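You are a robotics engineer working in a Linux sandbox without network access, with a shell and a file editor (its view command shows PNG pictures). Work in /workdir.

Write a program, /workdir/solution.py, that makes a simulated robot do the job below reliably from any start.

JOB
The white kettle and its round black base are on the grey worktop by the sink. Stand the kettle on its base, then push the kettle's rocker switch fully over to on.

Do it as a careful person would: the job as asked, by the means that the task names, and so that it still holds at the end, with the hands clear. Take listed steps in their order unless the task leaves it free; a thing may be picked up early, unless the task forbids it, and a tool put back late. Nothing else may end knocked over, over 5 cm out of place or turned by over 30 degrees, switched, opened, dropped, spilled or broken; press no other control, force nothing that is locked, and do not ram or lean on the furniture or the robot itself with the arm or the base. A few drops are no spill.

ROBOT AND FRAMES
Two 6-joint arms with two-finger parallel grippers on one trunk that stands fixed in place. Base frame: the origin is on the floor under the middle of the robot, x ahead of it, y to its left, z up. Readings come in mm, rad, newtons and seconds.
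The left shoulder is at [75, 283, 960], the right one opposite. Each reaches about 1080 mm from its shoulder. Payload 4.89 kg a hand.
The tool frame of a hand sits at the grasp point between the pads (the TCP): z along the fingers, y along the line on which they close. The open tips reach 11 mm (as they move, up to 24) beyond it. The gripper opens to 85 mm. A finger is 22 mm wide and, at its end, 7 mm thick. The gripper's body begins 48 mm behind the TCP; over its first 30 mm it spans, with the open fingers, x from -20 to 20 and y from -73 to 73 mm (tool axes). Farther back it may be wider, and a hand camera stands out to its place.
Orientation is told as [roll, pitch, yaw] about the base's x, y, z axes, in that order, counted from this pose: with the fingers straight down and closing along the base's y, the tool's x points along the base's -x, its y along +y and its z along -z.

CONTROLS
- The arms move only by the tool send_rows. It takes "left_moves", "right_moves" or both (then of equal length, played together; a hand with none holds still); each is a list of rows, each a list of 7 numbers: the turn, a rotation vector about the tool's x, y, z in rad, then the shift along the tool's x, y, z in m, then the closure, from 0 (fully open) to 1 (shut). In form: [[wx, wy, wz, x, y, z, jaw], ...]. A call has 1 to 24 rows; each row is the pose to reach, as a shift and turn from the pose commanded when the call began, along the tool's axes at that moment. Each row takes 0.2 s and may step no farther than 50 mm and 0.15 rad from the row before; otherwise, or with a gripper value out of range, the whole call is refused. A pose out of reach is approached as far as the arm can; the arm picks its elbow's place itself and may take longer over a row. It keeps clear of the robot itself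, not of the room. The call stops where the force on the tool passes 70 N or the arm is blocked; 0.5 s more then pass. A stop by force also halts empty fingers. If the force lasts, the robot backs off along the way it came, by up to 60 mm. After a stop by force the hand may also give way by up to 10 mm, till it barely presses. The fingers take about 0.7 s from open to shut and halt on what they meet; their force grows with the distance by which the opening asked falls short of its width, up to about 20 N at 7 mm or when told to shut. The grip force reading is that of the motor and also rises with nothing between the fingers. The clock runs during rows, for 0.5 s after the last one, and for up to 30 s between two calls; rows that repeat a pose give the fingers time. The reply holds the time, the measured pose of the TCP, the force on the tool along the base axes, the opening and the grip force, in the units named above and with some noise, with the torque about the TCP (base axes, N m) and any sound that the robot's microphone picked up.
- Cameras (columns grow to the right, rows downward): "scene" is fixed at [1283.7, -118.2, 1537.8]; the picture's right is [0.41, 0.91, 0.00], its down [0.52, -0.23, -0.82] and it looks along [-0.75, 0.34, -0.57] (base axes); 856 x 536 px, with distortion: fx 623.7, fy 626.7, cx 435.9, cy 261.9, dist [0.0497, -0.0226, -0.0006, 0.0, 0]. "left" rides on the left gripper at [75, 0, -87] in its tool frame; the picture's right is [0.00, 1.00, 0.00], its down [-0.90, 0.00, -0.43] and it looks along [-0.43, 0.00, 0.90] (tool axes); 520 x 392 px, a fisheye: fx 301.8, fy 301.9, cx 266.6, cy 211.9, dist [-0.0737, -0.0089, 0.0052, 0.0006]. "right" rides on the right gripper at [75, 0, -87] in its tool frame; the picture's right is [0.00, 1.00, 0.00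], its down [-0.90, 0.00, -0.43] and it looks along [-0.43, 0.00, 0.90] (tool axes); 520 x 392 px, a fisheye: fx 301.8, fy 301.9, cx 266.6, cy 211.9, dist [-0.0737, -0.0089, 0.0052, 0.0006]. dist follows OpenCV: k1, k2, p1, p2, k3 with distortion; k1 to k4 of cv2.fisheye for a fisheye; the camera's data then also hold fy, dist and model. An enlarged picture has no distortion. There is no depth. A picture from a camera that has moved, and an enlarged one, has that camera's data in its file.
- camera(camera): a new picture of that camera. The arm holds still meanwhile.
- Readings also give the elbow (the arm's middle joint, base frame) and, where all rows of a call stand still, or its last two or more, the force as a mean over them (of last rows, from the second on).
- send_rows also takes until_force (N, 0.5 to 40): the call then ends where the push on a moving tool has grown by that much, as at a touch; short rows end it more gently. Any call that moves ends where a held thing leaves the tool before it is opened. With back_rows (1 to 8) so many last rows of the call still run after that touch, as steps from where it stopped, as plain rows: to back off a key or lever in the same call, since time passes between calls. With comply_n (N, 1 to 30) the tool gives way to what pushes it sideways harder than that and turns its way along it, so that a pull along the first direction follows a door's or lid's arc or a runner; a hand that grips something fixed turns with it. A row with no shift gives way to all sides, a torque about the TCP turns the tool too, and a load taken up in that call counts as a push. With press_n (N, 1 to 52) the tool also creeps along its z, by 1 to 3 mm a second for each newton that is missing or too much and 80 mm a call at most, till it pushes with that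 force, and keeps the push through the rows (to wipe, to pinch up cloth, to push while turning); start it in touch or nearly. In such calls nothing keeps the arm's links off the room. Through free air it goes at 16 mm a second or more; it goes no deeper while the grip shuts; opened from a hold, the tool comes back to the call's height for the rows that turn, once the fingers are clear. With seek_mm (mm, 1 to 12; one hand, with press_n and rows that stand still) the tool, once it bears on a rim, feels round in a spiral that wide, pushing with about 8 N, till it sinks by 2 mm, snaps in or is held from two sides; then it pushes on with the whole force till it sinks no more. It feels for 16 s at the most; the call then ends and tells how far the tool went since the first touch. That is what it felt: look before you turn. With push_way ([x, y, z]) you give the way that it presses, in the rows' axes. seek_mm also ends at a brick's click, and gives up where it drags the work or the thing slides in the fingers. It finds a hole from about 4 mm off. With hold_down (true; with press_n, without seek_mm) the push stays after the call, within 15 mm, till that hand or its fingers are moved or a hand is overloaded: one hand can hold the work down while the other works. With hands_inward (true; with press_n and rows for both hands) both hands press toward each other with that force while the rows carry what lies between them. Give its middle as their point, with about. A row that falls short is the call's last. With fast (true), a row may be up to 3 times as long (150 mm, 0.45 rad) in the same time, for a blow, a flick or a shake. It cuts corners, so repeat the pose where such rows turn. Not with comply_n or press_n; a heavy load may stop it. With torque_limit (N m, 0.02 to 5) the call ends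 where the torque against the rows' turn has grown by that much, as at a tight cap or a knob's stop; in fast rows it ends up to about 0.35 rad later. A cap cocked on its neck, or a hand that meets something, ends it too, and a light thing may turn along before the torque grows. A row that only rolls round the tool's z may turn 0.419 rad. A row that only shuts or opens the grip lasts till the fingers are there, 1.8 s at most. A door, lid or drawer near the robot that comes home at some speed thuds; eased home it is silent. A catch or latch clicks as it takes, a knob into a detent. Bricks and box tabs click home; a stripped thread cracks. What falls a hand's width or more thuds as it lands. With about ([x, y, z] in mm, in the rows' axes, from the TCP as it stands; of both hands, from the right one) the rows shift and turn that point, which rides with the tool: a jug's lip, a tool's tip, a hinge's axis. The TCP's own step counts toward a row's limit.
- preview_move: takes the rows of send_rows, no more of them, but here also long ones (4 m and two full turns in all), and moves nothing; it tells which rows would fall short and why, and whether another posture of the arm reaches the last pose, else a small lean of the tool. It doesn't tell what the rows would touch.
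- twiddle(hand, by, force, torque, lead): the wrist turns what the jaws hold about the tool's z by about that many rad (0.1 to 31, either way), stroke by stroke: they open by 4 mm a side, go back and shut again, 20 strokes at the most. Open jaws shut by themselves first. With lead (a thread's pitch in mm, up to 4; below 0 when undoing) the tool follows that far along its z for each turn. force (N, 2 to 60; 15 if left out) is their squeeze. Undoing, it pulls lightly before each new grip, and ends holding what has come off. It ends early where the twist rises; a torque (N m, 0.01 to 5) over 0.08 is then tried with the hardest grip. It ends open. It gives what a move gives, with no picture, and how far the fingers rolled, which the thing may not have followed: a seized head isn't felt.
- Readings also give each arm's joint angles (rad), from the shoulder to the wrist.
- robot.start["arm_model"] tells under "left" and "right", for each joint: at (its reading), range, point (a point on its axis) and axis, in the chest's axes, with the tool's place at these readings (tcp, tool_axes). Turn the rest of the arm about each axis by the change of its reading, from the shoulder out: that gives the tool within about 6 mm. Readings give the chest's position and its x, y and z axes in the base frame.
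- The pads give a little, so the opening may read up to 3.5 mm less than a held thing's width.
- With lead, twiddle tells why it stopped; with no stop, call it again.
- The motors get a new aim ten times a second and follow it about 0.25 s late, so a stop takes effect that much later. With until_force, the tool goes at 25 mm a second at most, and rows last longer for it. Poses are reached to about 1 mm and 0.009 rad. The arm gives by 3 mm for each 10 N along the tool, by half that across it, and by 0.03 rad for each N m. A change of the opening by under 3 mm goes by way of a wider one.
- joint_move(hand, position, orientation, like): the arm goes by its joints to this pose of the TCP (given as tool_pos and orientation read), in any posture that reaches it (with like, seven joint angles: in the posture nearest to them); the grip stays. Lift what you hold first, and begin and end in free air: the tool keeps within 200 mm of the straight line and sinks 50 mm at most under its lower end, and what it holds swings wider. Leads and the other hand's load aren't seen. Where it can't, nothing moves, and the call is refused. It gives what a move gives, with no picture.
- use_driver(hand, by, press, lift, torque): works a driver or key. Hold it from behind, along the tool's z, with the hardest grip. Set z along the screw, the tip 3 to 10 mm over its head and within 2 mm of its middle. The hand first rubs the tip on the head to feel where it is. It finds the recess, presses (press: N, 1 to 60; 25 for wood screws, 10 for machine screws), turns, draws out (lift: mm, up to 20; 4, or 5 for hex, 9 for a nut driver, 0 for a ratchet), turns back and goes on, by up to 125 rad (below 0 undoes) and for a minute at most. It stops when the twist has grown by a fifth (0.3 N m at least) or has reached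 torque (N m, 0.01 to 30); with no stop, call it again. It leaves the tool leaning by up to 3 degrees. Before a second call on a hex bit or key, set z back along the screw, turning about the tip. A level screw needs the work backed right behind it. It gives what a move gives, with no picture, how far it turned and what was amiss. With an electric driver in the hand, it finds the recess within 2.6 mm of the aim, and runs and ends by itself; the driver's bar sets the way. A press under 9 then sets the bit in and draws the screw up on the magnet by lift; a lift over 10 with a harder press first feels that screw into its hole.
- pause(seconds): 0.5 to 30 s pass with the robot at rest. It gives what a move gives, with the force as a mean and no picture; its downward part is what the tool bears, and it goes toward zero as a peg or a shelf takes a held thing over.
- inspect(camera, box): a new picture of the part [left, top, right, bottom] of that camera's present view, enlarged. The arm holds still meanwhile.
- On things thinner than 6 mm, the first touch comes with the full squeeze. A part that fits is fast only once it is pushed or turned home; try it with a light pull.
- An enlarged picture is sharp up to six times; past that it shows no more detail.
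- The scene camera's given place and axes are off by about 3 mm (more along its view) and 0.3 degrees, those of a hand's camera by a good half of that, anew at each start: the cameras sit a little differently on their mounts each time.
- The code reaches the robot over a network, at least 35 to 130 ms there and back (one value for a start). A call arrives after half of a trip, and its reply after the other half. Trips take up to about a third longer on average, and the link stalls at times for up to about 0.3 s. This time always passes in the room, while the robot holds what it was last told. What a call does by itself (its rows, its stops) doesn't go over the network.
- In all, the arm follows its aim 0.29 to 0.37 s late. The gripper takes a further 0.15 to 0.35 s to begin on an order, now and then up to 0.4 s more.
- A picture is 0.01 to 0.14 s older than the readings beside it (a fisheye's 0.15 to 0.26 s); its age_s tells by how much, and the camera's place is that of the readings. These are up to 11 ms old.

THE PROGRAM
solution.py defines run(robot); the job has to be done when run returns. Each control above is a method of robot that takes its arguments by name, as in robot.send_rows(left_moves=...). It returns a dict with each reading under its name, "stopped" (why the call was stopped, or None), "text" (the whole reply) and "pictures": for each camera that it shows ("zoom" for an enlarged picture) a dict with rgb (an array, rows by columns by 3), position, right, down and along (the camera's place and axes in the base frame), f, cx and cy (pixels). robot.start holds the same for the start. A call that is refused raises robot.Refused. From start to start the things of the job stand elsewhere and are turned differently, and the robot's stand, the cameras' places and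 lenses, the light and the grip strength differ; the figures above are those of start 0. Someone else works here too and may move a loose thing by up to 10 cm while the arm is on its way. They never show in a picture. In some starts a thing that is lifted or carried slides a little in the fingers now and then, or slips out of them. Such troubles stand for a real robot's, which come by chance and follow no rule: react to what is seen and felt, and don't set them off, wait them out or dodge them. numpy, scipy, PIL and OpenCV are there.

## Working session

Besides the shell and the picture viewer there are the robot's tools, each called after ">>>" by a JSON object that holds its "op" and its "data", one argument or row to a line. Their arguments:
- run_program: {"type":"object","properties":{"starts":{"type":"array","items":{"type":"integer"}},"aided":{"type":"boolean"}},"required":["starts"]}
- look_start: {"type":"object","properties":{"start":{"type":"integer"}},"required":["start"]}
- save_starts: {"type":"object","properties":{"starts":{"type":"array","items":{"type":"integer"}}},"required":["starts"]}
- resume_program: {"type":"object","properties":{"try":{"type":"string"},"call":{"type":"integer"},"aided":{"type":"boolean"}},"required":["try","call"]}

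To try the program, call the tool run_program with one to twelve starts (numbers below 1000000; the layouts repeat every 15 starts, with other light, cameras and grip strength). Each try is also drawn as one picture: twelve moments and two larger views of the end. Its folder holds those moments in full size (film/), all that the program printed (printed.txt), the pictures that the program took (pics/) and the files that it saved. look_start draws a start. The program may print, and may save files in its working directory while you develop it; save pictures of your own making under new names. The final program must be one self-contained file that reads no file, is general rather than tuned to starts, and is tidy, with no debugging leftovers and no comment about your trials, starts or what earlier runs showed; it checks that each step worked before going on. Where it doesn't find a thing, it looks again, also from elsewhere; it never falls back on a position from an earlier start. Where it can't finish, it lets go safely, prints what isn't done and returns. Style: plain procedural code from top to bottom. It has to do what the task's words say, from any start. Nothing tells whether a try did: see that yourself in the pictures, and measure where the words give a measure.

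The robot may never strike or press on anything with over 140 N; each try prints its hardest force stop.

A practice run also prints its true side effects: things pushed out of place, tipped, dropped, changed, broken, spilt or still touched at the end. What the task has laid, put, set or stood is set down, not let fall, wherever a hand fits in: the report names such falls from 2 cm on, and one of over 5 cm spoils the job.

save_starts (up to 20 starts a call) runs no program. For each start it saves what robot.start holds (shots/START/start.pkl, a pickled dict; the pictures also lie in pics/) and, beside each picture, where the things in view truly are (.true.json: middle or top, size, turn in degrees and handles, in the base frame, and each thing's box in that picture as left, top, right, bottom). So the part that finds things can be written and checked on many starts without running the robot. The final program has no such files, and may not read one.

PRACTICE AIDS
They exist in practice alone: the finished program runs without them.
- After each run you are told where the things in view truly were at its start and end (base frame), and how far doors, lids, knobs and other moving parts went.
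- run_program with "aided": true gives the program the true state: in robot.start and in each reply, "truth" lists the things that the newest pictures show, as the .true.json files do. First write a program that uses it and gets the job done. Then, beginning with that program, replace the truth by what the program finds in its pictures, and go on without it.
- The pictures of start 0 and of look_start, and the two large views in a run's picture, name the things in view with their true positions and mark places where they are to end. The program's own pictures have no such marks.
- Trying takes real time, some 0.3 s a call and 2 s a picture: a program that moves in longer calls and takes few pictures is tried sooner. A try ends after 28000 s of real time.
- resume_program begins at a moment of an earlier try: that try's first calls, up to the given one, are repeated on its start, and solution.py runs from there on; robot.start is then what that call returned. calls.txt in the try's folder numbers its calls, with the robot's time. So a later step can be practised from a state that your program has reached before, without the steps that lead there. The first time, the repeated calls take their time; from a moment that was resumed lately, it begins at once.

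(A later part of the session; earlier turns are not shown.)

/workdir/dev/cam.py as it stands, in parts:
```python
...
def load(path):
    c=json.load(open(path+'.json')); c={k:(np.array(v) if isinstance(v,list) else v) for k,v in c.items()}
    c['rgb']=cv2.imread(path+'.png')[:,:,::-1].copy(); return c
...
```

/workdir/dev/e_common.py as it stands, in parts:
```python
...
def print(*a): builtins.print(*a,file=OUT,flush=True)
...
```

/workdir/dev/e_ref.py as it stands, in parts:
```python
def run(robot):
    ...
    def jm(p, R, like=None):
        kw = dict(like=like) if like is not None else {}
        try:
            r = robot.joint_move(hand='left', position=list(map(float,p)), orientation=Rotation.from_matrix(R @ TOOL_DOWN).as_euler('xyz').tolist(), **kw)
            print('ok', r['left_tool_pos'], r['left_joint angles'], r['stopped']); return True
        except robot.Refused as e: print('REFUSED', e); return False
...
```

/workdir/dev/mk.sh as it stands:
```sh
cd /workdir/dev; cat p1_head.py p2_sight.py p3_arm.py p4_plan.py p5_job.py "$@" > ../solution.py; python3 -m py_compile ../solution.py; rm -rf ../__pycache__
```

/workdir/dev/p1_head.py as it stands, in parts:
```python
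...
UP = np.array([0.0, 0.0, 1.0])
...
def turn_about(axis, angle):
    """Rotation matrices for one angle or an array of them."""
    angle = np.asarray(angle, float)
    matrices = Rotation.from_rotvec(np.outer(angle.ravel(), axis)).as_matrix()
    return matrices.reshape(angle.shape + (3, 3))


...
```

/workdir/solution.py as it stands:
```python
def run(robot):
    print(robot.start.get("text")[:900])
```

```bash
cd /workdir && cat dev/p3_arm.py dev/p4_plan.py
```

```text
# ---------------------------------------------------------------- the arms

def make_arm(start, hand):
    """An arm's dimensions, taken from the robot's own model, and its latest reading."""
    model = start["arm_model"][hand]
    points = np.array(model["point"], float) + start["chest position"]
    tcp = np.array(model["tcp"], float) + start["chest position"]
    across = np.array(model["axis"][1], float)
    fingers = np.array(model["tool_axes"][2], float)
    wrist = points[6] + fingers * ((points[5] - points[6]) @ fingers)

    def span(a, b):
        return np.linalg.norm(np.cross(b - a, across))

    arm = {"hand": hand, "reading": start, "foot": points[0], "side": -model["axis"][0][2],
           "upper": span(points[1], points[3]), "fore": span(points[3], points[4]),
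           "link": span(points[4], wrist), "offset": (wrist - points[0]) @ across,
           "tool": np.linalg.norm(tcp - wrist), "range": np.array(model["range"], float),
           "refused": []}
    arm["aim"] = tool_pose(arm)
    return arm


def joints_for(arm, position, rotation):
    """For tool poses: the joint angles, the reach to spare and points along the forearm.

    The elbow is up. For a hand that is near level the wrist is flipped, so the forearm stays over it.
    """
    fingers, top = rotation[..., 2], rotation[..., 0]
    flip = np.where(fingers[..., 2] < -0.75, 1.0, -1.0)
    wrist = position - arm["tool"] * fingers - arm["foot"]
    radius = np.maximum(np.hypot(wrist[..., 0], wrist[..., 1]), abs(arm["offset"]))
    swing = np.arctan2(wrist[..., 1], wrist[..., 0]) - np.arcsin(arm["offset"] / radius)
    ahead = np.stack([np.cos(swing), np.sin(swing), 0 * swing], -1)
    across = np.cross(UP, ahead)
    link = flip[..., None] * unit(np.cross(fingers, across))
    forearm_end = wrist - arm["link"] * link
    out, high = (forearm_end * ahead).sum(-1), forearm_end[..., 2]
    upper, fore, stretch = arm["upper"], arm["fore"], np.hypot(out, high)
    elbow = np.arccos(np.clip((stretch ** 2 - upper ** 2 - fore ** 2) / (2 * upper * fore), -1, 1))
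    shoulder = np.arctan2(out, high) - np.arctan2(fore * np.sin(elbow), upper + fore * np.cos(elbow))
    bend = shoulder + elbow - np.arctan2(-link[..., 2], (link * ahead).sum(-1))
    tilt = flip * np.arccos(np.clip(-arm["side"] * (fingers * across).sum(-1), -1, 1))
    roll = np.arctan2((np.cross(link, top) * fingers).sum(-1), -(link * top).sum(-1))
    joints = np.stack([-arm["side"] * swing, shoulder, 0 * swing, elbow, bend, tilt,
                       arm["side"] * roll], -1)
    inner = arm["foot"] + forearm_end
    outer = inner - arm["offset"] * across
    back = np.sin(shoulder + elbow)[..., None] * ahead + np.cos(shoulder + elbow)[..., None] * UP
    points = [inner, (inner + outer) / 2, outer, outer - 90 * back, outer - 180 * back]
    return joints, upper + fore - stretch, np.stack(points, -2)


def felt(arm, name):
    return np.array(arm["reading"][arm["hand"] + "_" + name], float)


def tool_pose(arm):
    rotation = Rotation.from_euler("xyz", felt(arm, "orientation")).as_matrix() @ TOOL_DOWN
    return felt(arm, "tool_pos"), rotation


def follow(robot, arm, positions, rotations, jaw, step=30.0, turn=0.1, **options):
    """Move through the poses in rows of at most that step. Tells whether the tool got to the last.

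    Rows count from the pose last commanded, from which a loaded hand sags, so that pose is kept.
    """
    path = [arm["aim"]]
    for position, rotation in zip(positions, rotations):
        last_position, last_rotation = path[-1]
        spin = Rotation.from_matrix(last_rotation.T @ rotation).as_rotvec()
        shift = position - last_position
        count = int(max(np.linalg.norm(shift) / step, np.linalg.norm(spin) / turn)) + 1
        for part in np.arange(1, count + 1) / count:
            path.append((last_position + part * shift,
                         last_rotation @ Rotation.from_rotvec(part * spin).as_matrix()))
    for first in range(1, len(path), 24):
        origin, axes = arm["aim"]
        batch = path[first:first + 24]
        rows = [[*Rotation.from_matrix(axes.T @ rotation).as_rotvec().tolist(),
                 *(axes.T @ (position - origin) / 1000).tolist(), jaw] for position, rotation in batch]
        arm["reading"] = robot.send_rows(**{arm["hand"] + "_moves": rows}, **options)
        arm["aim"], reached = batch[-1], felt(arm, "tool_pos")
        if arm["reading"]["stopped"] or np.linalg.norm(reached - batch[-1][0]) > 12:
            arm["aim"] = reached, min(batch, key=lambda pose: np.linalg.norm(pose[0] - reached))[1]
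            return False
    return True


def shift_by(robot, arm, shift, jaw, **options):
    position, rotation = arm["aim"]
    return follow(robot, arm, [position + shift], [rotation], jaw, **options)


def set_jaw(robot, arm, jaw):
    arm["reading"] = robot.send_rows(**{arm["hand"] + "_moves": [[0, 0, 0, 0, 0, 0, jaw]]})


def weight_held(robot, arm):
    arm["reading"] = robot.pause(seconds=0.6)
    return -felt(arm, "ft_force")[2]


def overhead(arm, position, rotation):
    """A place at travel height above this one, drawn toward the arm as far as its reach needs."""
    above = np.array([position[0], position[1], max(position[2], WORKTOP_HEIGHT + TRAVEL_HEIGHT)])
    inward = unit((arm["foot"] - above) * FLAT)
    for _ in range(40):
        if joints_for(arm, above, rotation)[1] > 15:
            break
        above = above + 10 * inward
    return above


def rise(robot, arm):
    position, rotation = arm["aim"]
    if position[2] < WORKTOP_HEIGHT + TRAVEL_HEIGHT - 10:
        follow(robot, arm, [overhead(arm, position, rotation)], [rotation], OPEN)


def swing_over(robot, arm, position, rotation):
    """Bring the empty hand to travel height above a pose. Tells whether it got there."""
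    rise(robot, arm)
    above = overhead(arm, position, rotation)
    try:
        arm["reading"] = robot.joint_move(
            hand=arm["hand"], position=above.tolist(),
            orientation=Rotation.from_matrix(rotation @ TOOL_DOWN).as_euler("xyz").tolist(),
            like=joints_for(arm, above, rotation)[0].tolist())
    except robot.Refused:
        arm["refused"].append((position, rotation))
        return False
    arrived = not arm["reading"]["stopped"] and np.linalg.norm(felt(arm, "tool_pos") - above) < 12
    arm["aim"] = (above, rotation) if arrived else tool_pose(arm)
    return arrived


def park(robot, arm):
    """Draw a hand back in front of its own shoulder, out of the way and out of the pictures."""
    place = np.array([arm["foot"][0] + 260, arm["foot"][1], WORKTOP_HEIGHT + TRAVEL_HEIGHT + 40])
    if np.linalg.norm(felt(arm, "tool_pos") - place) > 20:
        swing_over(robot, arm, place, TOOL_DOWN)


# ---------------------------------------------------------------- planning

HAND_BALLS = np.array([[0, 0, 0, 25], [0, 45, -50, 30], [0, -45, -50, 30], [0, 0, -90, 45],
                       [75, 0, -87, 30], [0, 0, -160, 45], [0, 0, -242, 65]], float)
KETTLE_BALLS = np.array([[0, 0, 80, 80], [124, 0, 90, 14], [56, -97, 30, 16]], float)
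FOREARM_RADIUS = 65.0
LOW_MARGINS = np.array([0.1, 0.1, 0.0, 0.1, 0.1, 0.6, 0.1])
HIGH_MARGINS = np.array([0.1, 0.1, 0.0, 0.1, 2.3, 0.6, 0.1])    # a wound-up wrist would swing wide
TURNS = np.radians(np.arange(-230, 231, 10))


def clearance(centres, radii, obstacles):
    """The least gap, along paths, between moving balls and upright cylinders."""
    gap = np.full(centres.shape[:-3], 1000.0)
    for place, radius, height in obstacles:
        beside = apart(centres, place) - radius
        above = centres[..., 2] - place[2] - height
        gap = np.minimum(gap, (np.maximum(beside, above) - radii).min((-1, -2)))
    return gap


def riding(balls, positions, rotations):
    """Centres and radii of balls that ride along with poses."""
    return positions[..., None, :] + balls[:, :3] @ np.swapaxes(rotations, -1, -2), balls[:, 3]


def crowding(room):
    return 0.3 * np.minimum(room - 80, 0) + 3 * np.minimum(room - 30, 0)


def merit(arm, positions, rotations, obstacles):
    """How good paths of the tool are, by reach, wrist and room; -inf where the arm cannot follow."""
    joints, spare, forearm = joints_for(arm, positions, rotations)
    within = (joints >= arm["range"][:, 0] + LOW_MARGINS) & (joints <= arm["range"][:, 1] - HIGH_MARGINS)
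    bent = np.abs(np.sin(joints[..., 5]))
    possible = (within.all(-1) & (bent > 0.4) & (spare > 4)).all(-1)
    possible &= (np.abs(np.diff(joints, axis=-2)) < 2.0).all((-1, -2))
    for position, rotation in arm["refused"]:
        possible &= ((np.linalg.norm(positions[..., 0, :] - position, axis=-1) > 40)
                     | (np.linalg.norm(rotations[..., 0, :, :] - rotation, axis=(-1, -2)) > 0.3))
    room = np.minimum(clearance(*riding(HAND_BALLS, positions, rotations), obstacles),
                      clearance(forearm, FOREARM_RADIUS, obstacles))
    score = 0.5 * np.minimum(spare.min(-1) - 40, 0) + 20 * (bent.min(-1) - 1) + crowding(room)
    return np.where(possible, score, -np.inf)


def hold_path():
    """Tool poses in the kettle's frame, from a side view of the handle to the jaws locked on it."""
    positions = HOLD_POINT - np.outer([140, 45, 0, 0], [0, 1, 0])
    return positions, np.array([aimed(90, 0, LOOSE_CANT)] * 3 + [aimed(90, 0, TIGHT_CANT)])


def pinch_path(down, aside):
    """Tool poses in the kettle's frame, from a view of the handle's top to the pads beside it."""
    axes = aimed(180 + aside, down, 180)
    return PINCH_POINT - np.outer([90, 45, 0], axes[:, 2]), np.array([axes] * 3)


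def switch_path(down, aside):
    """Tool poses in the kettle's frame, from a view of the switch to the shut tips on its pad."""
    axes = aimed(180 + aside, down)
    touch = SWITCH_PAD - 23 * axes[:, 2] + 11 * axes[:, 0]
    positions = np.array([touch + 12 * UP - 90 * axes[:, 2], touch + 12 * UP, touch])
    return placed(np.zeros(3), SWITCH_ANGLE, positions, np.array([axes] * 3))


def carry_path(kettle, seat, turn, bulge, part):
    """Places of the foot and yaws of the lifted kettle, at these parts of its way to the seat."""
    way = (seat - kettle["foot"]) * FLAT
    feet = (kettle["foot"] + np.outer(part, way)
            + np.outer(bulge * np.sin(np.pi * part), unit(np.cross(UP, way))))
    feet[:, 2] = seat[2] - SEAT_HEIGHT + CARRY_HEIGHT
    return feet, kettle["yaw"] + np.multiply.outer(turn, part)


def best_of(plans):
    return max([{"merit": -np.inf}] + plans, key=lambda plan: plan["merit"])


def plan_view(arms, target, back, across=0.0):
    """A pose at travel height that sees a place from that far back.

    The line of sight begins at the nearer shoulder, or that part of the way across to the other.
    """
    near, far = sorted((arm["foot"] for arm in arms), key=partial(apart, target))
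    sight, plans = np.degrees(bearing(target - near - across * (far - near))), []
    for arm, nearer, aside, down in product(arms, (0, 60, 120), (0, 10, -10), (40, 30, 20)):
        position = target * FLAT + around(nearer - back, sight + aside, WORKTOP_HEIGHT + TRAVEL_HEIGHT)
        path = position[None], aimed(sight + aside, down)[None]
        cost = 0.3 * nearer + abs(aside) + 0.5 * (40 - down) + 0.2 * apart(arm["foot"], target)
        plans.append({"merit": merit(arm, *path, []) - cost, "arm": arm, "path": path})
    return best_of(plans)


def press_merits(arm, foot, yaws, obstacles):
    """The ways to the switch, and their merits for each yaw of the kettle."""
    shapes = list(product((35, 45, 25), (0, -20, -40, 20)))
    paths = [switch_path(*shape) for shape in shapes]
    costs = np.array([0.4 * abs(down - 35) + 0.3 * abs(aside) for down, aside in shapes])
    merits = [merit(arm, *placed(foot, yaws[:, None], *path), obstacles) for path in paths]
    return paths, merits - costs[:, None]


def plan_press(arms, kettle, obstacles):
    plans = []
    for arm in arms:
        paths, merits = press_merits(arm, kettle["foot"], np.array([kettle["yaw"]]), obstacles)
        plans.append({"merit": merits.max(), "arm": arm, "path": paths[merits.argmax()]})
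    return best_of(plans)


def plan_carry(arms, kettle, base, obstacles):
    """The best arm, turn and way for taking the kettle to its base with the switch in reach."""
    seat, ends, path, plans = base + SEAT_HEIGHT * UP, kettle["yaw"] + TURNS, hold_path(), []
    for arm in arms:
        pick = merit(arm, *placed(kettle["foot"], kettle["yaw"], *path), obstacles)
        if np.isinf(pick):
            continue
        leave = merit(arm, *placed(seat, ends[:, None], *path), obstacles)
        press = press_merits(arm, seat, ends, obstacles)[1].max(0)
        for bulge in (0, 60, -60, 120, -120):
            feet, yaws = carry_path(kettle, seat, TURNS, bulge, np.linspace(0, 1, 11))
            room = clearance(*riding(KETTLE_BALLS, feet, turn_about(UP, yaws)), obstacles)
            merits = (pick + merit(arm, *placed(feet, yaws, path[0][-1], path[1][-1]), obstacles)
                      + leave + press + crowding(room) - 0.2 * abs(bulge) - 4 * np.abs(TURNS))
            plans.append({"merit": merits.max(), "arm": arm, "turn": TURNS[merits.argmax()],
                          "bulge": bulge, "path": path})
    return best_of(plans)


def plan_swivel(arms, kettle, base, obstacles):
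    """The best turn of the kettle on the spot, judged together with the carry that is to follow."""
    foot, ends, plans = kettle["foot"], kettle["yaw"] + TURNS, []
    yaws = kettle["yaw"] + np.outer(TURNS, np.linspace(0, 1, 21))
    balls = riding(KETTLE_BALLS[1:], foot, turn_about(UP, yaws))
    room = np.minimum(clearance(*balls, obstacles),
                      clearance(*balls, [(base, BASE_RADIUS, BASE_HEIGHT)]) + 25)
    after = np.array([plan_carry(arms, {"foot": foot, "yaw": yaw}, base, obstacles)["merit"]
                      for yaw in ends])
    after += 3 * np.minimum(room - 30, 0) - 3 * np.abs(TURNS)
    after[np.abs(TURNS) < 0.2] = -np.inf
    for arm, down, aside in product(arms, (80, 65, 95, 110), (0, 12, -12)):
        path = pinch_path(down, aside)
        merits = np.minimum(merit(arm, *placed(foot, yaws, path[0][-1], path[1][-1]), obstacles),
                            merit(arm, *placed(foot, ends[:, None], *path), obstacles))
        merits = np.minimum(merits, merit(arm, *placed(foot, kettle["yaw"], *path), obstacles))
        merits += after - 0.3 * abs(down - 80) - abs(aside) - 20
        plans.append({"merit": merits.max(), "arm": arm, "turn": TURNS[merits.argmax()], "path": path})
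    return best_of(plans)
```

```bash
cd /workdir && cat dev/p5_job.py dev/trace.py
```

```text
# ---------------------------------------------------------------- looking

def look_from(robot, arms, plan, foot=0.0, yaw=0.0):
    """Take a hand to the first pose of a plan, set on a kettle if one is given. Its picture, or None."""
    if np.isinf(plan["merit"]):
        return None
    arm, (positions, rotations) = plan["arm"], placed(foot, yaw, *plan["path"])
    for other in arms:
        if other is not arm:
            park(robot, other)
    if not swing_over(robot, arm, positions[0], rotations[0]):
        return None
    if not follow(robot, arm, positions[:1], rotations[:1], OPEN, until_force=8):
        return None
    return take_picture(robot, arm["hand"])


def confirm_kettle(picture, expected):
    """The kettle as a close picture shows it; None unless it is about where it is expected."""
    kettle = picture and find_kettle(picture, expected["foot"], 110, expected["yaw"])
    if kettle is None or apart(kettle["foot"], expected["foot"]) > 30:
        return None
    return kettle if abs(wrap(kettle["yaw"] - expected["yaw"])) < 0.2 else None


def search_worktop(robot, arms, scene, hands_first):
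    """Rough places of the kettle and the base, from the scene camera or from a hand here and there."""
    targets = [WORK_MIDDLE + [0, sideways, 0] for sideways in (0, 350, -350)]
    kettle = None
    for target in [*targets, None] if hands_first else [None, *targets]:
        picture = scene if target is None else look_from(robot, arms, plan_view(arms, target, 350))
        if picture is None:
            continue
        kettle = find_kettle(picture, WORK_MIDDLE, WORK_REACH) or kettle
        base = kettle and find_base(picture, WORK_MIDDLE, WORK_REACH, kettle["foot"])
        if base is not None:
            return kettle, base
    return None, None


def survey(robot, arms, attempt):
    """Find the kettle, the base and the bottles, in each attempt from another side; else None."""
    for arm in arms:
        park(robot, arm)
    scene = take_picture(robot, "scene")
    rough, rough_base = search_worktop(robot, arms, scene, hands_first=attempt % 3 == 2)
    if rough is None:
        return None
    if apart(rough["foot"], rough_base) < BASE_RADIUS + 60:
        rough["foot"] = rough["foot"] + SEAT_HEIGHT * UP
    across = (0.0, 0.4, 0.2, 0.7)[attempt % 4]
    kettle_view = look_from(robot, arms, plan_view(arms, rough["foot"], 280, across))
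    base_view = look_from(robot, arms, plan_view(arms, rough_base, 200, across))
    if kettle_view is None or base_view is None:
        return None
    kettle = find_kettle(kettle_view, rough["foot"], 130, rough["yaw"]) or rough
    base = find_base(base_view, rough_base, 130, kettle["foot"])
    if base is None:
        return None
    seen = {"kettle": kettle, "base": base, "bottles": find_bottles([scene, kettle_view, base_view], base)}
    base_in_scene = find_base(scene, base, 24, rough["foot"])
    if base_in_scene is not None and attempt < 2:   # later, the arm in the view must not stall the job
        pose = np.append(base_in_scene, 0)[None]
        seen["rim"] = pose, base_match(scene, rough["foot"], pose, 3.0)
    return seen


def base_unmoved(robot, seen, kettle_foot):
    """Whether the scene camera still shows the base's rim where it did, as far as it can be seen."""
    if "rim" not in seen or apart(kettle_foot, seen["base"]) < 60:
        return True
    pose, before = seen["rim"]
    now = base_match(take_picture(robot, "scene"), kettle_foot, pose, 3.0)
    return np.nansum(np.minimum(now, before)) >= 0.45 * np.nansum(before[np.isfinite(now)])


def foot_in_hand(robot, arm, yaw):
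    """The foot of the kettle whose handle is between the jaws; None if the handle is not there."""
    foot = felt(arm, "tool_pos") - turn_about(UP, yaw) @ HOLD_POINT
    offset = handle_offset(take_picture(robot, arm["hand"]), foot, yaw)
    return None if offset is None or apart(offset, 0) > 18 else foot + offset


# ---------------------------------------------------------------- the job

def swivel_kettle(robot, arms, seen):
    """If that makes the carry better, pinch the handle and drag it round. Tells whether all is well."""
    things = seen["kettle"], seen["base"], seen["bottles"]
    plan = plan_swivel(arms, *things)
    if seen["kettle"]["foot"][2] > WORKTOP_HEIGHT + 5 or plan["merit"] <= plan_carry(arms, *things)["merit"]:
        return True
    kettle = confirm_kettle(look_from(robot, arms, plan, **seen["kettle"]), seen["kettle"])
    if kettle is None:
        return False
    arm, (positions, rotations) = plan["arm"], plan["path"]
    yaws = np.linspace(0, plan["turn"], 24) + kettle["yaw"]
    turned = follow(robot, arm, *placed(kettle["foot"], yaws[0], positions, rotations), OPEN,
                    step=10, until_force=6)
    if turned:
        set_jaw(robot, arm, SHUT)
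        turned = 17 < felt(arm, "finger_gap") < 30 and follow(
            robot, arm, *placed(kettle["foot"], yaws, positions[-1], rotations[-1]), SHUT, step=12, turn=0.09)
        set_jaw(robot, arm, OPEN)
    shift_by(robot, arm, -90 * arm["aim"][1][:, 2], OPEN)
    expected = {"foot": kettle["foot"], "yaw": wrap(yaws[-1])}
    seen["kettle"] = confirm_kettle(take_picture(robot, arm["hand"]), expected)
    return turned and seen["kettle"] is not None


def take_hold(robot, arm, kettle):
    """Put the open jaws round the handle and cant them tight. Backs out if that does not work."""
    positions, rotations = placed(kettle["foot"], kettle["yaw"], *hold_path())
    if (follow(robot, arm, positions[1:3], rotations[1:3], OPEN, step=8, until_force=6)
            and foot_in_hand(robot, arm, kettle["yaw"]) is not None
            and follow(robot, arm, positions[3:], rotations[3:], OPEN, turn=0.04)):
        return True
    follow(robot, arm, [arm["aim"][0], positions[0]], rotations[:2], OPEN, step=15, turn=0.04)
    return False


def set_down(robot, arm):
    """Lower the kettle until its weight is borne, loosen the jaws and draw them off the handle."""
    for depth in (CARRY_HEIGHT - SEAT_HEIGHT + 8, 8, 8, 8, 8):
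        if weight_held(robot, arm) < 3:
            break
        shift_by(robot, arm, -depth * UP, OPEN, step=1.2, until_force=10)
    position, rotation = arm["aim"]
    loose = rotation @ turn_about(UP, np.radians(LOOSE_CANT - TIGHT_CANT))
    follow(robot, arm, [position - 2 * UP], [loose], OPEN, turn=0.03)
    shift_by(robot, arm, -140 * loose[:, 2] * FLAT, OPEN, step=15)


def hanging_yaw(robot, arm):
    """The yaw of the kettle in the hand, from the way in which its weight twists the wrist."""
    torque = np.zeros(3)
    for _ in range(6):
        arm["reading"] = robot.pause(seconds=0.5)
        torque += felt(arm, "wrist_torque")
    return bearing(np.cross(UP, torque))


def carry_over(robot, arm, seen, feet, yaws):
    """Lift the kettle and carry it along, checking hold and base on the way; if need be, back again."""
    positions, rotations = placed(feet, yaws, HOLD_POINT, hold_path()[1][-1])
    follow(robot, arm, positions[:1], rotations[:1], OPEN, step=4)
    for first in range(0, len(feet), 8):
        if weight_held(robot, arm) < 5:
            return False
        foot, leg = foot_in_hand(robot, arm, yaws[first]), slice(first, first + 9)
        if foot is not None and foot[2] < WORKTOP_HEIGHT + BASE_HEIGHT + 6:
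            positions[:, 2] += WORKTOP_HEIGHT + BASE_HEIGHT + 12 - foot[2]
        if not (foot is not None and base_unmoved(robot, seen, feet[first])
                and follow(robot, arm, positions[leg], rotations[leg], OPEN, turn=0.05, until_force=8)):
            if weight_held(robot, arm) >= 5:
                follow(robot, arm, positions[first::-1], rotations[first::-1], OPEN, turn=0.05, until_force=8)
            return False
    return True


def stand_kettle(robot, arms, seen):
    """Take the kettle by its handle and set it on the base. Tells whether it was seen to get there."""
    plan = plan_carry(arms, seen["kettle"], seen["base"], seen["bottles"])
    kettle = confirm_kettle(look_from(robot, arms, plan, **seen["kettle"]), seen["kettle"])
    if kettle is None or not take_hold(robot, plan["arm"], kettle):
        return False
    arm, seat = plan["arm"], seen["base"] + SEAT_HEIGHT * UP
    feet, yaws = carry_path(kettle, seat, plan["turn"], plan["bulge"], np.linspace(0, 1, 25))
    if not carry_over(robot, arm, seen, feet, yaws):
        set_down(robot, arm)
        return False
    yaw = yaws[-1] + np.clip(wrap(hanging_yaw(robot, arm) - yaws[-1]), -0.15, 0.15)
    foot = felt(arm, "tool_pos") - turn_about(UP, yaw) @ HOLD_POINT
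    shift_by(robot, arm, (seat - foot) * FLAT, OPEN, step=1.5)
    set_down(robot, arm)
    seen["kettle"] = confirm_kettle(take_picture(robot, arm["hand"]), {"foot": seat, "yaw": yaw})
    return seen["kettle"] is not None


def check_seat(robot, arms, seen, plan):
    """From in front of the switch, see whether the kettle stands in the middle of its base."""
    picture = look_from(robot, arms, plan, **seen["kettle"])
    seen["kettle"] = kettle = confirm_kettle(picture, seen["kettle"])
    base = kettle and find_base(picture, seen["base"], 110, kettle["foot"])
    return base is not None and apart(base, kettle["foot"]) < 8


def press_switch(robot, plan, kettle):
    """Push the paddle down with the shut fingertips. Tells whether its lamp has stayed lit."""
    arm, (positions, rotations) = plan["arm"], placed(kettle["foot"], kettle["yaw"], *plan["path"])
    for force in (7, 10, 13):
        set_jaw(robot, arm, SHUT)
        if follow(robot, arm, positions[:2], rotations[:2], SHUT, until_force=6):
            shift_by(robot, arm, -32 * UP, SHUT, step=1.5, until_force=force)
            follow(robot, arm, positions[1:2], rotations[1:2], SHUT)
        follow(robot, arm, positions[:1], rotations[:1], SHUT)
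        set_jaw(robot, arm, OPEN)
        if lamp_lit(take_picture(robot, arm["hand"]), kettle):
            return True
    return False


def run(robot):
    arms = [make_arm(robot.start, hand) for hand in ("left", "right")]
    standing = switched_on = False
    for attempt in range(ATTEMPTS):
        seen = survey(robot, arms, attempt)
        if seen is None:
            continue
        standing = swivel_kettle(robot, arms, seen) and stand_kettle(robot, arms, seen)
        if standing:
            plan = plan_press(arms, seen["kettle"], seen["bottles"])
            standing = check_seat(robot, arms, seen, plan)
            switched_on = standing and press_switch(robot, plan, seen["kettle"])
        if switched_on:
            break
    for arm in arms:
        park(robot, arm)
    if switched_on:
        print("Done: the kettle stands on its base and is switched on.")
    elif standing:
        print("Not done: the kettle stands on its base, but its switch has not stayed on.")
    else:
        print("Not done: the kettle was not seen to stand on its base, and is not switched on.")


# ==== development tracing (not part of the final program)
import builtins, pickle, time as _t
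_OUT=open('notes.txt','w'); _LOG=[]
def _short(v):
        if 'rgb' in v: return '<pic>'
        if 'reading' in v: return v['hand']
        return '{'+' '.join(f"{k}={_short(np.degrees(x) if k in('yaw','turn') else x)}" for k,x in v.items() if k not in('path','rim'))+'}'
    if isinstance(v,(list,tuple)): return '['+' '.join(map(_short,v))+']'
    if isinstance(v,(np.ndarray,float,np.floating)): return np.array2string(np.round(v,1),suppress_small=True)
    return str(v)
def _wrap(name):
    f=globals()[name]
    def g(*a,**k):
        t=_t.process_time(); r=f(*a,**k); extra=''
        if name=='take_picture': _LOG.append(dict(tag=a[1],pic={k:v for k,v in r.items() if k not in('grey','light','orange')})); extra=f'#{len(_LOG)-1} {a[1]}'
        if name=='find_kettle' and r: extra=_short([10*clearness(partial(m,a[0]),np.append(r['foot'],r['yaw'])) for m in (kettle_match,round_match,parts_match)])
        if name=='find_base' and r is not None: extra=_short(10*clearness(partial(base_match,a[0],a[3]),np.append(r,0)))
        if name=='hanging_yaw': extra=_short(np.degrees(r))
        if name=='follow':
            if r: return r
            extra=f"{a[1]['reading']['stopped']} at {felt(a[1],'tool_pos')} F {felt(a[1],'ft_force')} for {np.round(a[2][-1])}"
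        if name=='swing_over':
            if r: return r
            extra=f"{a[1]['hand']} refused {len(a[1]['refused'])} {a[1]['reading'].get('stopped')} to {a[2].round()}"
        if name=='set_jaw': extra=str(felt(a[1],'finger_gap'))
        builtins.print(name,_short(r),extra,f'({_t.process_time()-t:.1f}s)' if _t.process_time()-t>3 else '',file=_OUT,flush=True); return r
    globals()[name]=g
for _n in 'take_picture find_kettle find_base find_bottles handle_offset foot_in_hand lamp_lit follow swing_over set_jaw weight_held plan_press plan_swivel base_unmoved hanging_yaw swivel_kettle take_hold carry_over stand_kettle check_seat press_switch survey'.split(): _wrap(_n)
_run=run
def run(robot):
    try: _run(robot)
    finally: pickle.dump(_LOG,open('log.pkl','wb'))
```

```bash
cd /workdir && sh dev/mk.sh trace.py && wc -l solution.py && python3 -c "
print([ (s,s%15) for s in range(1005,1020)])"
```

```text
866 solution.py
[(1005, 0), (1006, 1), (1007, 2), (1008, 3), (1009, 4), (1010, 5), (1011, 6), (1012, 7), (1013, 8), (1014, 9), (1015, 10), (1016, 11), (1017, 12), (1018, 13), (1019, 14)]
```

>>> {"op": "run_program", "data": {
  "starts": [1010,1012,1013,1017,1006,1008]
}}

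```text
start 1010: the program ran to its end; ended at 170 s after 70 calls; force stops 0; side effects: none; picture: runs/027_start1010/film.png
truly, at the start (base frame, mm): kettle middle [701.0, 247.0, 1008.0], turned 45.0 degrees; kettle base top [945.0, 289.0, 927.0], turned 136.0 degrees; kettle switch middle [786.0, 195.0, 932.0], turned to -0.0 degrees (shut 0.0, open 14.0); kettle lid middle [681.0, 228.0, 1109.0], turned to -0.0 degrees (shut 0.0, open 82.0); dish soap pump middle [620.0, 568.0, 1101.0], slid to -0.0 (shut 0.0, open 12.0); dish soap bottle middle [628.0, 571.0, 996.0], turned -20.0 degrees
truly, at the end (base frame, mm): kettle middle [939.0, 257.0, 1024.0], turned -95.0 degrees; kettle switch middle [842.0, 243.0, 939.0], turned to 14.0 degrees (shut 0.0, open 14.0); dish soap pump middle [620.0, 568.0, 1101.0], slid to -0.0 (shut 0.0, open 12.0)
truly, parts that move: kettle switch turns from 0 (shut) to 14 (open) degrees: -0 at the start, -0 to 14 on the way, 14 at the end; kettle lid turns from 0 (shut) to 82 (open) degrees: -0 at the start, -0 to -0 on the way, -0 at the end; dish soap pump slides from 0 (shut) to 12 (open) mm: -0 at the start, -0 to -0 on the way, -0 at the end; spray bottle trigger turns from 0 (shut) to 20 (open) degrees: -0 at the start, -0 to -0 on the way, -0 at the end
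Done: the kettle stands on its base and is switched on.

start 1012: the program ran to its end; ended at 156 s after 69 calls; force stops 0; side effects: none; picture: runs/027_start1012/film.png
truly, at the start (base frame, mm): kettle middle [756.0, 144.0, 1008.0], turned -26.0 degrees; kettle base top [976.0, 223.0, 927.0], turned -135.0 degrees; kettle switch middle [735.0, 47.0, 932.0], turned to -0.0 degrees (shut 0.0, open 14.0); kettle lid middle [731.0, 157.0, 1109.0], turned to -0.0 degrees (shut 0.0, open 82.0); dish soap pump middle [690.0, 498.0, 1101.0], slid to -0.0 (shut 0.0, open 12.0)
truly, at the end (base frame, mm): kettle middle [968.0, 193.0, 1024.0], turned -105.0 degrees; kettle switch middle [870.0, 194.0, 939.0], turned to 14.0 degrees (shut 0.0, open 14.0); dish soap pump middle [690.0, 498.0, 1101.0], slid to -0.0 (shut 0.0, open 12.0)
truly, parts that move: kettle switch turns from 0 (shut) to 14 (open) degrees: -0 at the start, -0 to 14 on the way, 14 at the end; kettle lid turns from 0 (shut) to 82 (open) degrees: -0 at the start, -0 to -0 on the way, -0 at the end; dish soap pump slides from 0 (shut) to 12 (open) mm: -0 at the start, -0 to -0 on the way, -0 at the end; spray bottle trigger turns from 0 (shut) to 20 (open) degrees: -0 at the start, -0 to -0 on the way, -0 at the end
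Done: the kettle stands on its base and is switched on.

start 1013: the program ran to its end; ended at 159 s after 72 calls; force stops 0; side effects: none; picture: runs/027_start1013/film.png
truly, at the start (base frame, mm): kettle middle [771.0, 319.0, 1008.0], turned -134.0 degrees; kettle base top [989.0, 140.0, 927.0], turned -152.0 degrees; kettle switch middle [686.0, 369.0, 932.0], turned to -0.0 degrees (shut 0.0, open 14.0); dish soap pump middle [690.0, 498.0, 1101.0], slid to -0.0 (shut 0.0, open 12.0); dish soap bottle middle [699.0, 501.0, 996.0], turned -20.0 degrees; tap spout middle [531.0, 883.0, 1182.0], turned to 0.0 degrees (shut 0.0, open 60.0); kettle lid middle [791.0, 338.0, 1109.0], turned to -0.0 degrees (shut 0.0, open 82.0)
truly, at the end (base frame, mm): kettle middle [977.0, 110.0, 1024.0], turned -115.0 degrees; kettle switch middle [880.0, 129.0, 939.0], turned to 14.0 degrees (shut 0.0, open 14.0); dish soap pump middle [690.0, 498.0, 1101.0], slid to -0.0 (shut 0.0, open 12.0)
truly, parts that move: kettle switch turns from 0 (shut) to 14 (open) degrees: -0 at the start, -0 to 14 on the way, 14 at the end; dish soap pump slides from 0 (shut) to 12 (open) mm: -0 at the start, -0 to -0 on the way, -0 at the end; tap spout turns from 0 (shut) to 60 (open) degrees: 0 at the start, 0 to 0 on the way, 0 at the end; kettle lid turns from 0 (shut) to 82 (open) degrees: -0 at the start, -0 to -0 on the way, -0 at the end; spray bottle trigger turns from 0 (shut) to 20 (open) degrees: -0 at the start, -0 to -0 on the way, -0 at the end
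Done: the kettle stands on its base and is switched on.

start 1017: the program ran to its end; ended at 157 s after 73 calls; force stops 0; side effects: none; picture: runs/027_start1017/film.png
truly, at the start (base frame, mm): kettle middle [686.0, 252.0, 1008.0], turned -158.0 degrees; kettle base top [976.0, 223.0, 927.0], turned -135.0 degrees; kettle switch middle [628.0, 333.0, 932.0], turned to -0.0 degrees (shut 0.0, open 14.0); dish soap pump middle [690.0, 498.0, 1101.0], slid to -0.0 (shut 0.0, open 12.0); dish soap bottle middle [699.0, 501.0, 996.0], turned -20.0 degrees; kettle lid middle [712.0, 262.0, 1109.0], turned to -0.0 degrees (shut 0.0, open 82.0); tap spout middle [531.0, 883.0, 1182.0], turned to 0.0 degrees (shut 0.0, open 60.0)
truly, at the end (base frame, mm): kettle middle [972.0, 193.0, 1024.0], turned -99.0 degrees; kettle switch middle [874.0, 185.0, 939.0], turned to 14.0 degrees (shut 0.0, open 14.0); dish soap pump middle [690.0, 498.0, 1101.0], slid to -0.0 (shut 0.0, open 12.0)
truly, parts that move: kettle switch turns from 0 (shut) to 14 (open) degrees: -0 at the start, -0 to 14 on the way, 14 at the end; dish soap pump slides from 0 (shut) to 12 (open) mm: -0 at the start, -0 to -0 on the way, -0 at the end; kettle lid turns from 0 (shut) to 82 (open) degrees: -0 at the start, -0 to -0 on the way, -0 at the end; tap spout turns from 0 (shut) to 60 (open) degrees: 0 at the start, 0 to 0 on the way, 0 at the end; spray bottle trigger turns from 0 (shut) to 20 (open) degrees: -0 at the start, -0 to -0 on the way, -0 at the end
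Done: the kettle stands on its base and is switched on.

start 1006: the program ran to its end; ended at 161 s after 69 calls; force stops 0; side effects: none; picture: runs/027_start1006/film.png
truly, at the start (base frame, mm): kettle middle [632.0, 317.0, 1008.0], turned 153.0 degrees; kettle base top [1033.0, 243.0, 927.0], turned 0.0 degrees; kettle switch middle [655.0, 414.0, 932.0], turned to -0.0 degrees (shut 0.0, open 14.0); dish soap pump middle [655.0, 533.0, 1101.0], slid to -0.0 (shut 0.0, open 12.0); kettle lid middle [657.0, 304.0, 1109.0], turned to -0.0 degrees (shut 0.0, open 82.0); dish soap bottle middle [663.0, 536.0, 996.0], turned -20.0 degrees
truly, at the end (base frame, mm): kettle middle [1029.0, 213.0, 1024.0], turned -98.0 degrees; kettle switch middle [931.0, 203.0, 938.0], turned to 14.0 degrees (shut 0.0, open 14.0); dish soap pump middle [655.0, 533.0, 1101.0], slid to -0.0 (shut 0.0, open 12.0)
truly, parts that move: kettle switch turns from 0 (shut) to 14 (open) degrees: -0 at the start, -0 to 14 on the way, 14 at the end; dish soap pump slides from 0 (shut) to 12 (open) mm: -0 at the start, -0 to -0 on the way, -0 at the end; kettle lid turns from 0 (shut) to 82 (open) degrees: -0 at the start, -0 to -0 on the way, -0 at the end; spray bottle trigger turns from 0 (shut) to 20 (open) degrees: -0 at the start, -0 to -0 on the way, -0 at the end
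Done: the kettle stands on its base and is switched on.

start 1008: the program ran to its end; ended at 160 s after 70 calls; force stops 0; side effects: none; picture: runs/027_start1008/film.png
truly, at the start (base frame, mm): kettle middle [629.0, 315.0, 1008.0], turned 136.0 degrees; kettle base top [917.0, 264.0, 927.0], turned 139.0 degrees; kettle switch middle [678.0, 402.0, 932.0], turned to -0.0 degrees (shut 0.0, open 14.0); dish soap pump middle [655.0, 533.0, 1101.0], slid to -0.0 (shut 0.0, open 12.0); dish soap bottle middle [663.0, 536.0, 996.0], turned -20.0 degrees; kettle lid middle [648.0, 296.0, 1109.0], turned to -0.0 degrees (shut 0.0, open 82.0); tap spout middle [496.0, 919.0, 1182.0], turned to 0.0 degrees (shut 0.0, open 60.0); sponge middle [778.0, 637.0, 926.0]; spray bottle trigger middle [908.0, 572.0, 1135.0], turned to -0.0 degrees (shut 0.0, open 20.0)
truly, at the end (base frame, mm): kettle middle [910.0, 235.0, 1024.0], turned -103.0 degrees; kettle switch middle [812.0, 234.0, 939.0], turned to 14.0 degrees (shut 0.0, open 14.0); dish soap pump middle [655.0, 533.0, 1101.0], slid to -0.0 (shut 0.0, open 12.0)
truly, parts that move: kettle switch turns from 0 (shut) to 14 (open) degrees: -0 at the start, -0 to 14 on the way, 14 at the end; dish soap pump slides from 0 (shut) to 12 (open) mm: -0 at the start, -0 to -0 on the way, -0 at the end; kettle lid turns from 0 (shut) to 82 (open) degrees: -0 at the start, -0 to -0 on the way, -0 at the end; tap spout turns from 0 (shut) to 60 (open) degrees: 0 at the start, 0 to 0 on the way, 0 at the end; spray bottle trigger turns from 0 (shut) to 20 (open) degrees: -0 at the start, -0 to -0 on the way, -0 at the end
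Done: the kettle stands on its base and is switched on.
```

View /workdir/runs/027_start1013/film.png

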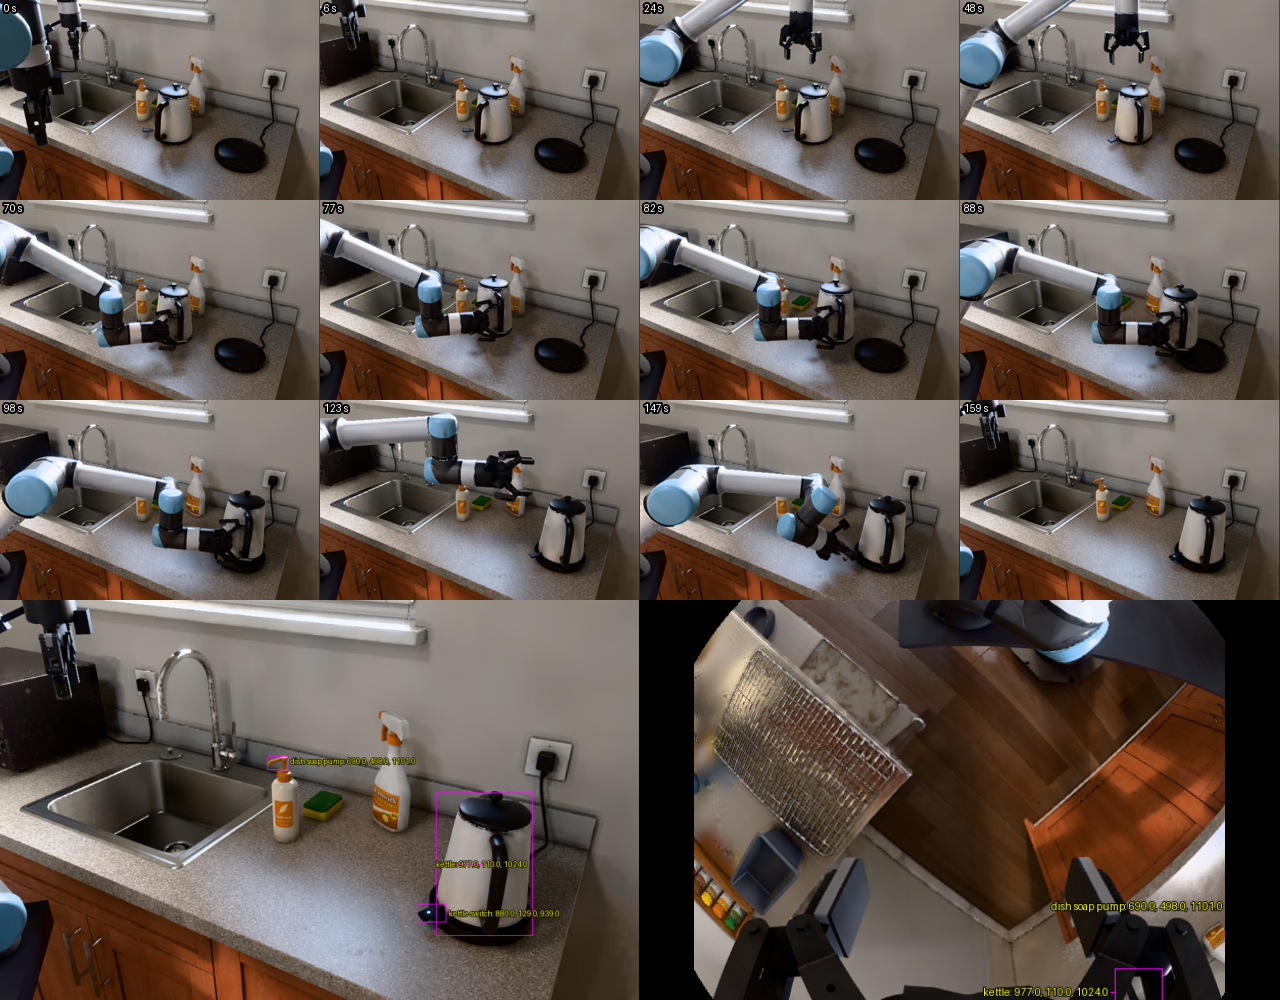

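```bash
cd /workdir && cat runs/027_start1013/notes.txt && ls runs | wc -l && ls runs | sed 's/_start/ /' | awk '{print $2}' | sort -n | uniq | tr '\n' ' '
```

```text
take_picture <pic> #0 scene 
find_kettle {foot=[797.9 341.  910. ] yaw=-134.5} [5.2 4.3 6.7] 
find_base [989.6 135.1 910. ] 6.4 
take_picture <pic> #1 left 
take_picture <pic> #2 left 
find_kettle {foot=[795.2 341.2 910. ] yaw=-133.8} [7. 5.9 8.2] 
find_base [990.1 140.2 910. ] 6.1 
find_bottles [[[698.1 492.2 910. ] 45. 205.] [[950.1 499.2 910. ] 70. 280.]]  
find_base [989.6 135.1 910. ] 6.4 
survey {kettle={foot=[795.2 341.2 910. ] yaw=-133.8} base=[990.1 140.2 910. ] bottles=[[[698.1 492.2 910. ] 45. 205.] [[950.1 499.2 910. ] 70. 280.]]}  (6.4s)
plan_swivel {merit=-42.9 arm=left turn=40.}  
take_picture <pic> #3 left 
find_kettle {foot=[793.3 338.5 910. ] yaw=-134.7} [6. 4.6 7.8] 
set_jaw None 23.6 
set_jaw None 85.2 
take_picture <pic> #4 left 
find_kettle {foot=[796.1 338.1 910. ] yaw=-95.8} [6.1 5. 7.8] 
swivel_kettle True  
take_picture <pic> #5 left 
find_kettle {foot=[796.  339.5 910. ] yaw=-94.2} [5.8 4.5 7.4] 
take_picture <pic> #6 left 
handle_offset [-1.6  3.4  0.8]  
foot_in_hand [794.8 342.5 910.1]  
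take_hold True  
weight_held 13.5  
take_picture <pic> #7 left 
handle_offset [-1.9  2.6  0.3]  
foot_in_hand [793.9 342.5 947.8]  
take_picture <pic> #8 scene 
base_unmoved True  
weight_held 13.4  
take_picture <pic> #9 left 
handle_offset [1.9 4.2 4.1]  
foot_in_hand [864.  278.3 951.8]  
take_picture <pic> #10 scene 
base_unmoved True  
weight_held 13.5  
take_picture <pic> #11 left 
handle_offset [7.9 6.7 4.8]  
foot_in_hand [933.6 214.2 953.6]  
take_picture <pic> #12 scene 
base_unmoved True  
weight_held 13.9  
take_picture <pic> #13 left 
handle_offset [6.7 3.7 4.1]  
foot_in_hand [997.  144.9 950. ]  
base_unmoved True  
carry_over True  
hanging_yaw -2. -112.4 
weight_held 13.2  
follow False stopped in row 4 (left hand): the force on the tool changed by as much as was asked; the commanded pose now lies on the row's line, as far along as the tool got at [ 942.7   25.  1030.4] F [ 0.1  0.6 -4.3] for [ 943.   24. 1027.] 
weight_held 7.5  
weight_held 0.4  
take_picture <pic> #14 left 
find_kettle {foot=[988.9 139.  926. ] yaw=-112.7} [5.4 3.6 7.5] 
stand_kettle True  
plan_press {merit=-1.4 arm=left}  
take_picture <pic> #15 left 
find_kettle {foot=[990.4 137.7 926. ] yaw=-114.3} [7.1 5.1 8.5] 
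find_base [988.8 139.7 910. ] 5.6 
check_seat True  
set_jaw None 0.1 
follow False stopped in row 20 (left hand): the force on the tool changed by as much as was asked; the commanded pose now lies on the row's line, as far along as the tool got at [866.1 124.9 963.9] F [ 1.1 -0.1  0.9] for [866. 125. 954.] 
set_jaw None 84.7 
take_picture <pic> #16 left 
lamp_lit True  
press_switch True  
73
0 1 2 3 4 5 6 7 8 9 10 11 12 13 14 16 17 18 19 20 22 23 24 25 26 27 28 29 105 106 107 108 109 110 111 112 113 114 115 116 117 118 119 1006 1008 1010 1012 1013 1017 
```

```bash
cd /workdir && cat > dev/fault.py <<'EOF'


# ==== fault injection (development only): the kind of fault is chosen by the kettle's place
import json as _json
_FAULTS = FAULT_TABLE
_state = {"n": 0, "fault": None}
_survey, _confirm, _take_hold = survey, confirm_kettle, take_hold
def survey(robot, arms, attempt):
    f = _state["fault"]
    if f[0] == "attempt" and attempt < f[1]:
        return None
    seen = _survey(robot, arms, attempt)
    if seen is None or _state["n"]:
        return seen
    if f[0] == "kettle_far":
        _state["n"] = 1; seen["kettle"]["foot"] = seen["kettle"]["foot"] + [f[1], f[2], 0]
    if f[0] == "base":
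        _state["n"] = 1; seen["base"] = seen["base"] + [f[1], f[2], 0]; seen.pop("rim", None)
    if f[0] == "base_rim":
        _state["n"] = 1; seen["base"] = seen["base"] + [f[1], f[2], 0]
        seen["rim"] = seen["rim"][0] + [f[1], f[2], 0, 0], seen["rim"][1]
    return seen
def take_hold(robot, arm, kettle):
    f = _state["fault"]
    if f[0] == "kettle_near" and not _state["n"]:
        _state["n"] = 1
        kettle["foot"] = kettle["foot"] + turn_about(UP, kettle["yaw"]) @ np.array([f[1], f[2], 0.0])
    return _take_hold(robot, arm, kettle)
_run2 = run
def run(robot):
    key = int(round(robot.start["left_tool_pos"][0] * 10))
    _state["fault"] = _FAULTS[key]
    print("fault", _state["fault"])
    _run2(robot)
EOF
cat > dev/mkfault.py <<'EOF'
import sys,pickle,subprocess,json
table=eval(sys.argv[1]); out={}
for s,f in table.items():
    st=pickle.load(open(f'/workdir/shots/{s}/start.pkl','rb'))
    k=int(round(st['left_tool_pos'][0]*10))
    for d in (-2,-1,0,1,2):
        assert k+d not in out,(s,k); out[k+d]=f
open('/workdir/dev/_fault.py','w').write(open('/workdir/dev/fault.py').read().replace('FAULT_TABLE',repr(out)))
subprocess.run('sh /workdir/dev/mk.sh trace.py _fault.py',shell=True)
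EOF
ls shots | sort -n | tr '\n' ' '; python3 - <<'EOF'
import pickle
for s in range(30,45):
    st=pickle.load(open(f'/workdir/shots/{s}/start.pkl','rb')); print(s,st['left_tool_pos'],st['right_tool_pos'])
EOF
```

```text
0 1 2 3 4 5 6 7 8 9 10 11 12 13 14 15 16 17 18 19 20 21 22 23 24 25 26 27 28 29 30 31 32 33 34 35 36 37 38 39 40 41 42 43 44 45 46 47 48 49 50 51 52 53 54 55 56 57 58 59 60 61 62 63 64 65 66 67 68 69 70 71 72 73 74 30 [531.4, 379.4, 1192.5] [384.0, -55.4, 1261.8]
31 [429.3, 425.4, 1252.7] [386.3, 35.1, 1252.2]
32 [387.9, 273.0, 1292.0] [383.7, -56.4, 1262.7]
33 [347.3, 440.1, 1281.2] [384.0, 55.7, 1167.1]
34 [444.2, 341.9, 1210.6] [383.3, -60.3, 1210.7]
35 [430.8, 358.9, 1267.0] [457.8, -123.3, 1189.5]
36 [513.5, 316.6, 1220.0] [382.6, -65.1, 1219.7]
37 [490.4, 271.6, 1195.1] [383.0, -62.8, 1279.0]
38 [471.1, 535.6, 1260.6] [387.7, 15.8, 1224.2]
39 [386.0, 41.4, 1259.9] [468.9, -542.0, 1250.1]
40 [361.0, 428.8, 1269.2] [387.2, 25.1, 1217.0]
41 [411.4, 509.0, 1292.8] [384.9, 47.9, 1238.3]
42 [455.0, 458.6, 1265.2] [387.7, 1.5, 1262.0]
43 [429.7, 200.6, 1239.1] [444.7, -164.8, 1209.2]
44 [352.0, 435.9, 1249.7] [388.2, 0.6, 1223.1]
```

```bash
cd /workdir && python3 dev/mkfault.py '{30:("kettle_far",70,-60),31:("kettle_near",-50,30),32:("base",25,10),33:("base_rim",-40,-50),34:("attempt",2),35:("kettle_near",40,-40),36:("base",-45,-20),37:("attempt",3)}' && tail -42 solution.py | head -8 | cut -c1-200
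```

```text
        if name=='set_jaw': extra=str(felt(a[1],'finger_gap'))
        builtins.print(name,_short(r),extra,f'({_t.process_time()-t:.1f}s)' if _t.process_time()-t>3 else '',file=_OUT,flush=True); return r
    globals()[name]=g
for _n in 'take_picture find_kettle find_base find_bottles handle_offset foot_in_hand lamp_lit follow swing_over set_jaw weight_held plan_press plan_swivel base_unmoved hanging_yaw swivel_kettle take_
_run=run
def run(robot):
    try: _run(robot)
    finally: pickle.dump(_LOG,open('log.pkl','wb'))
```

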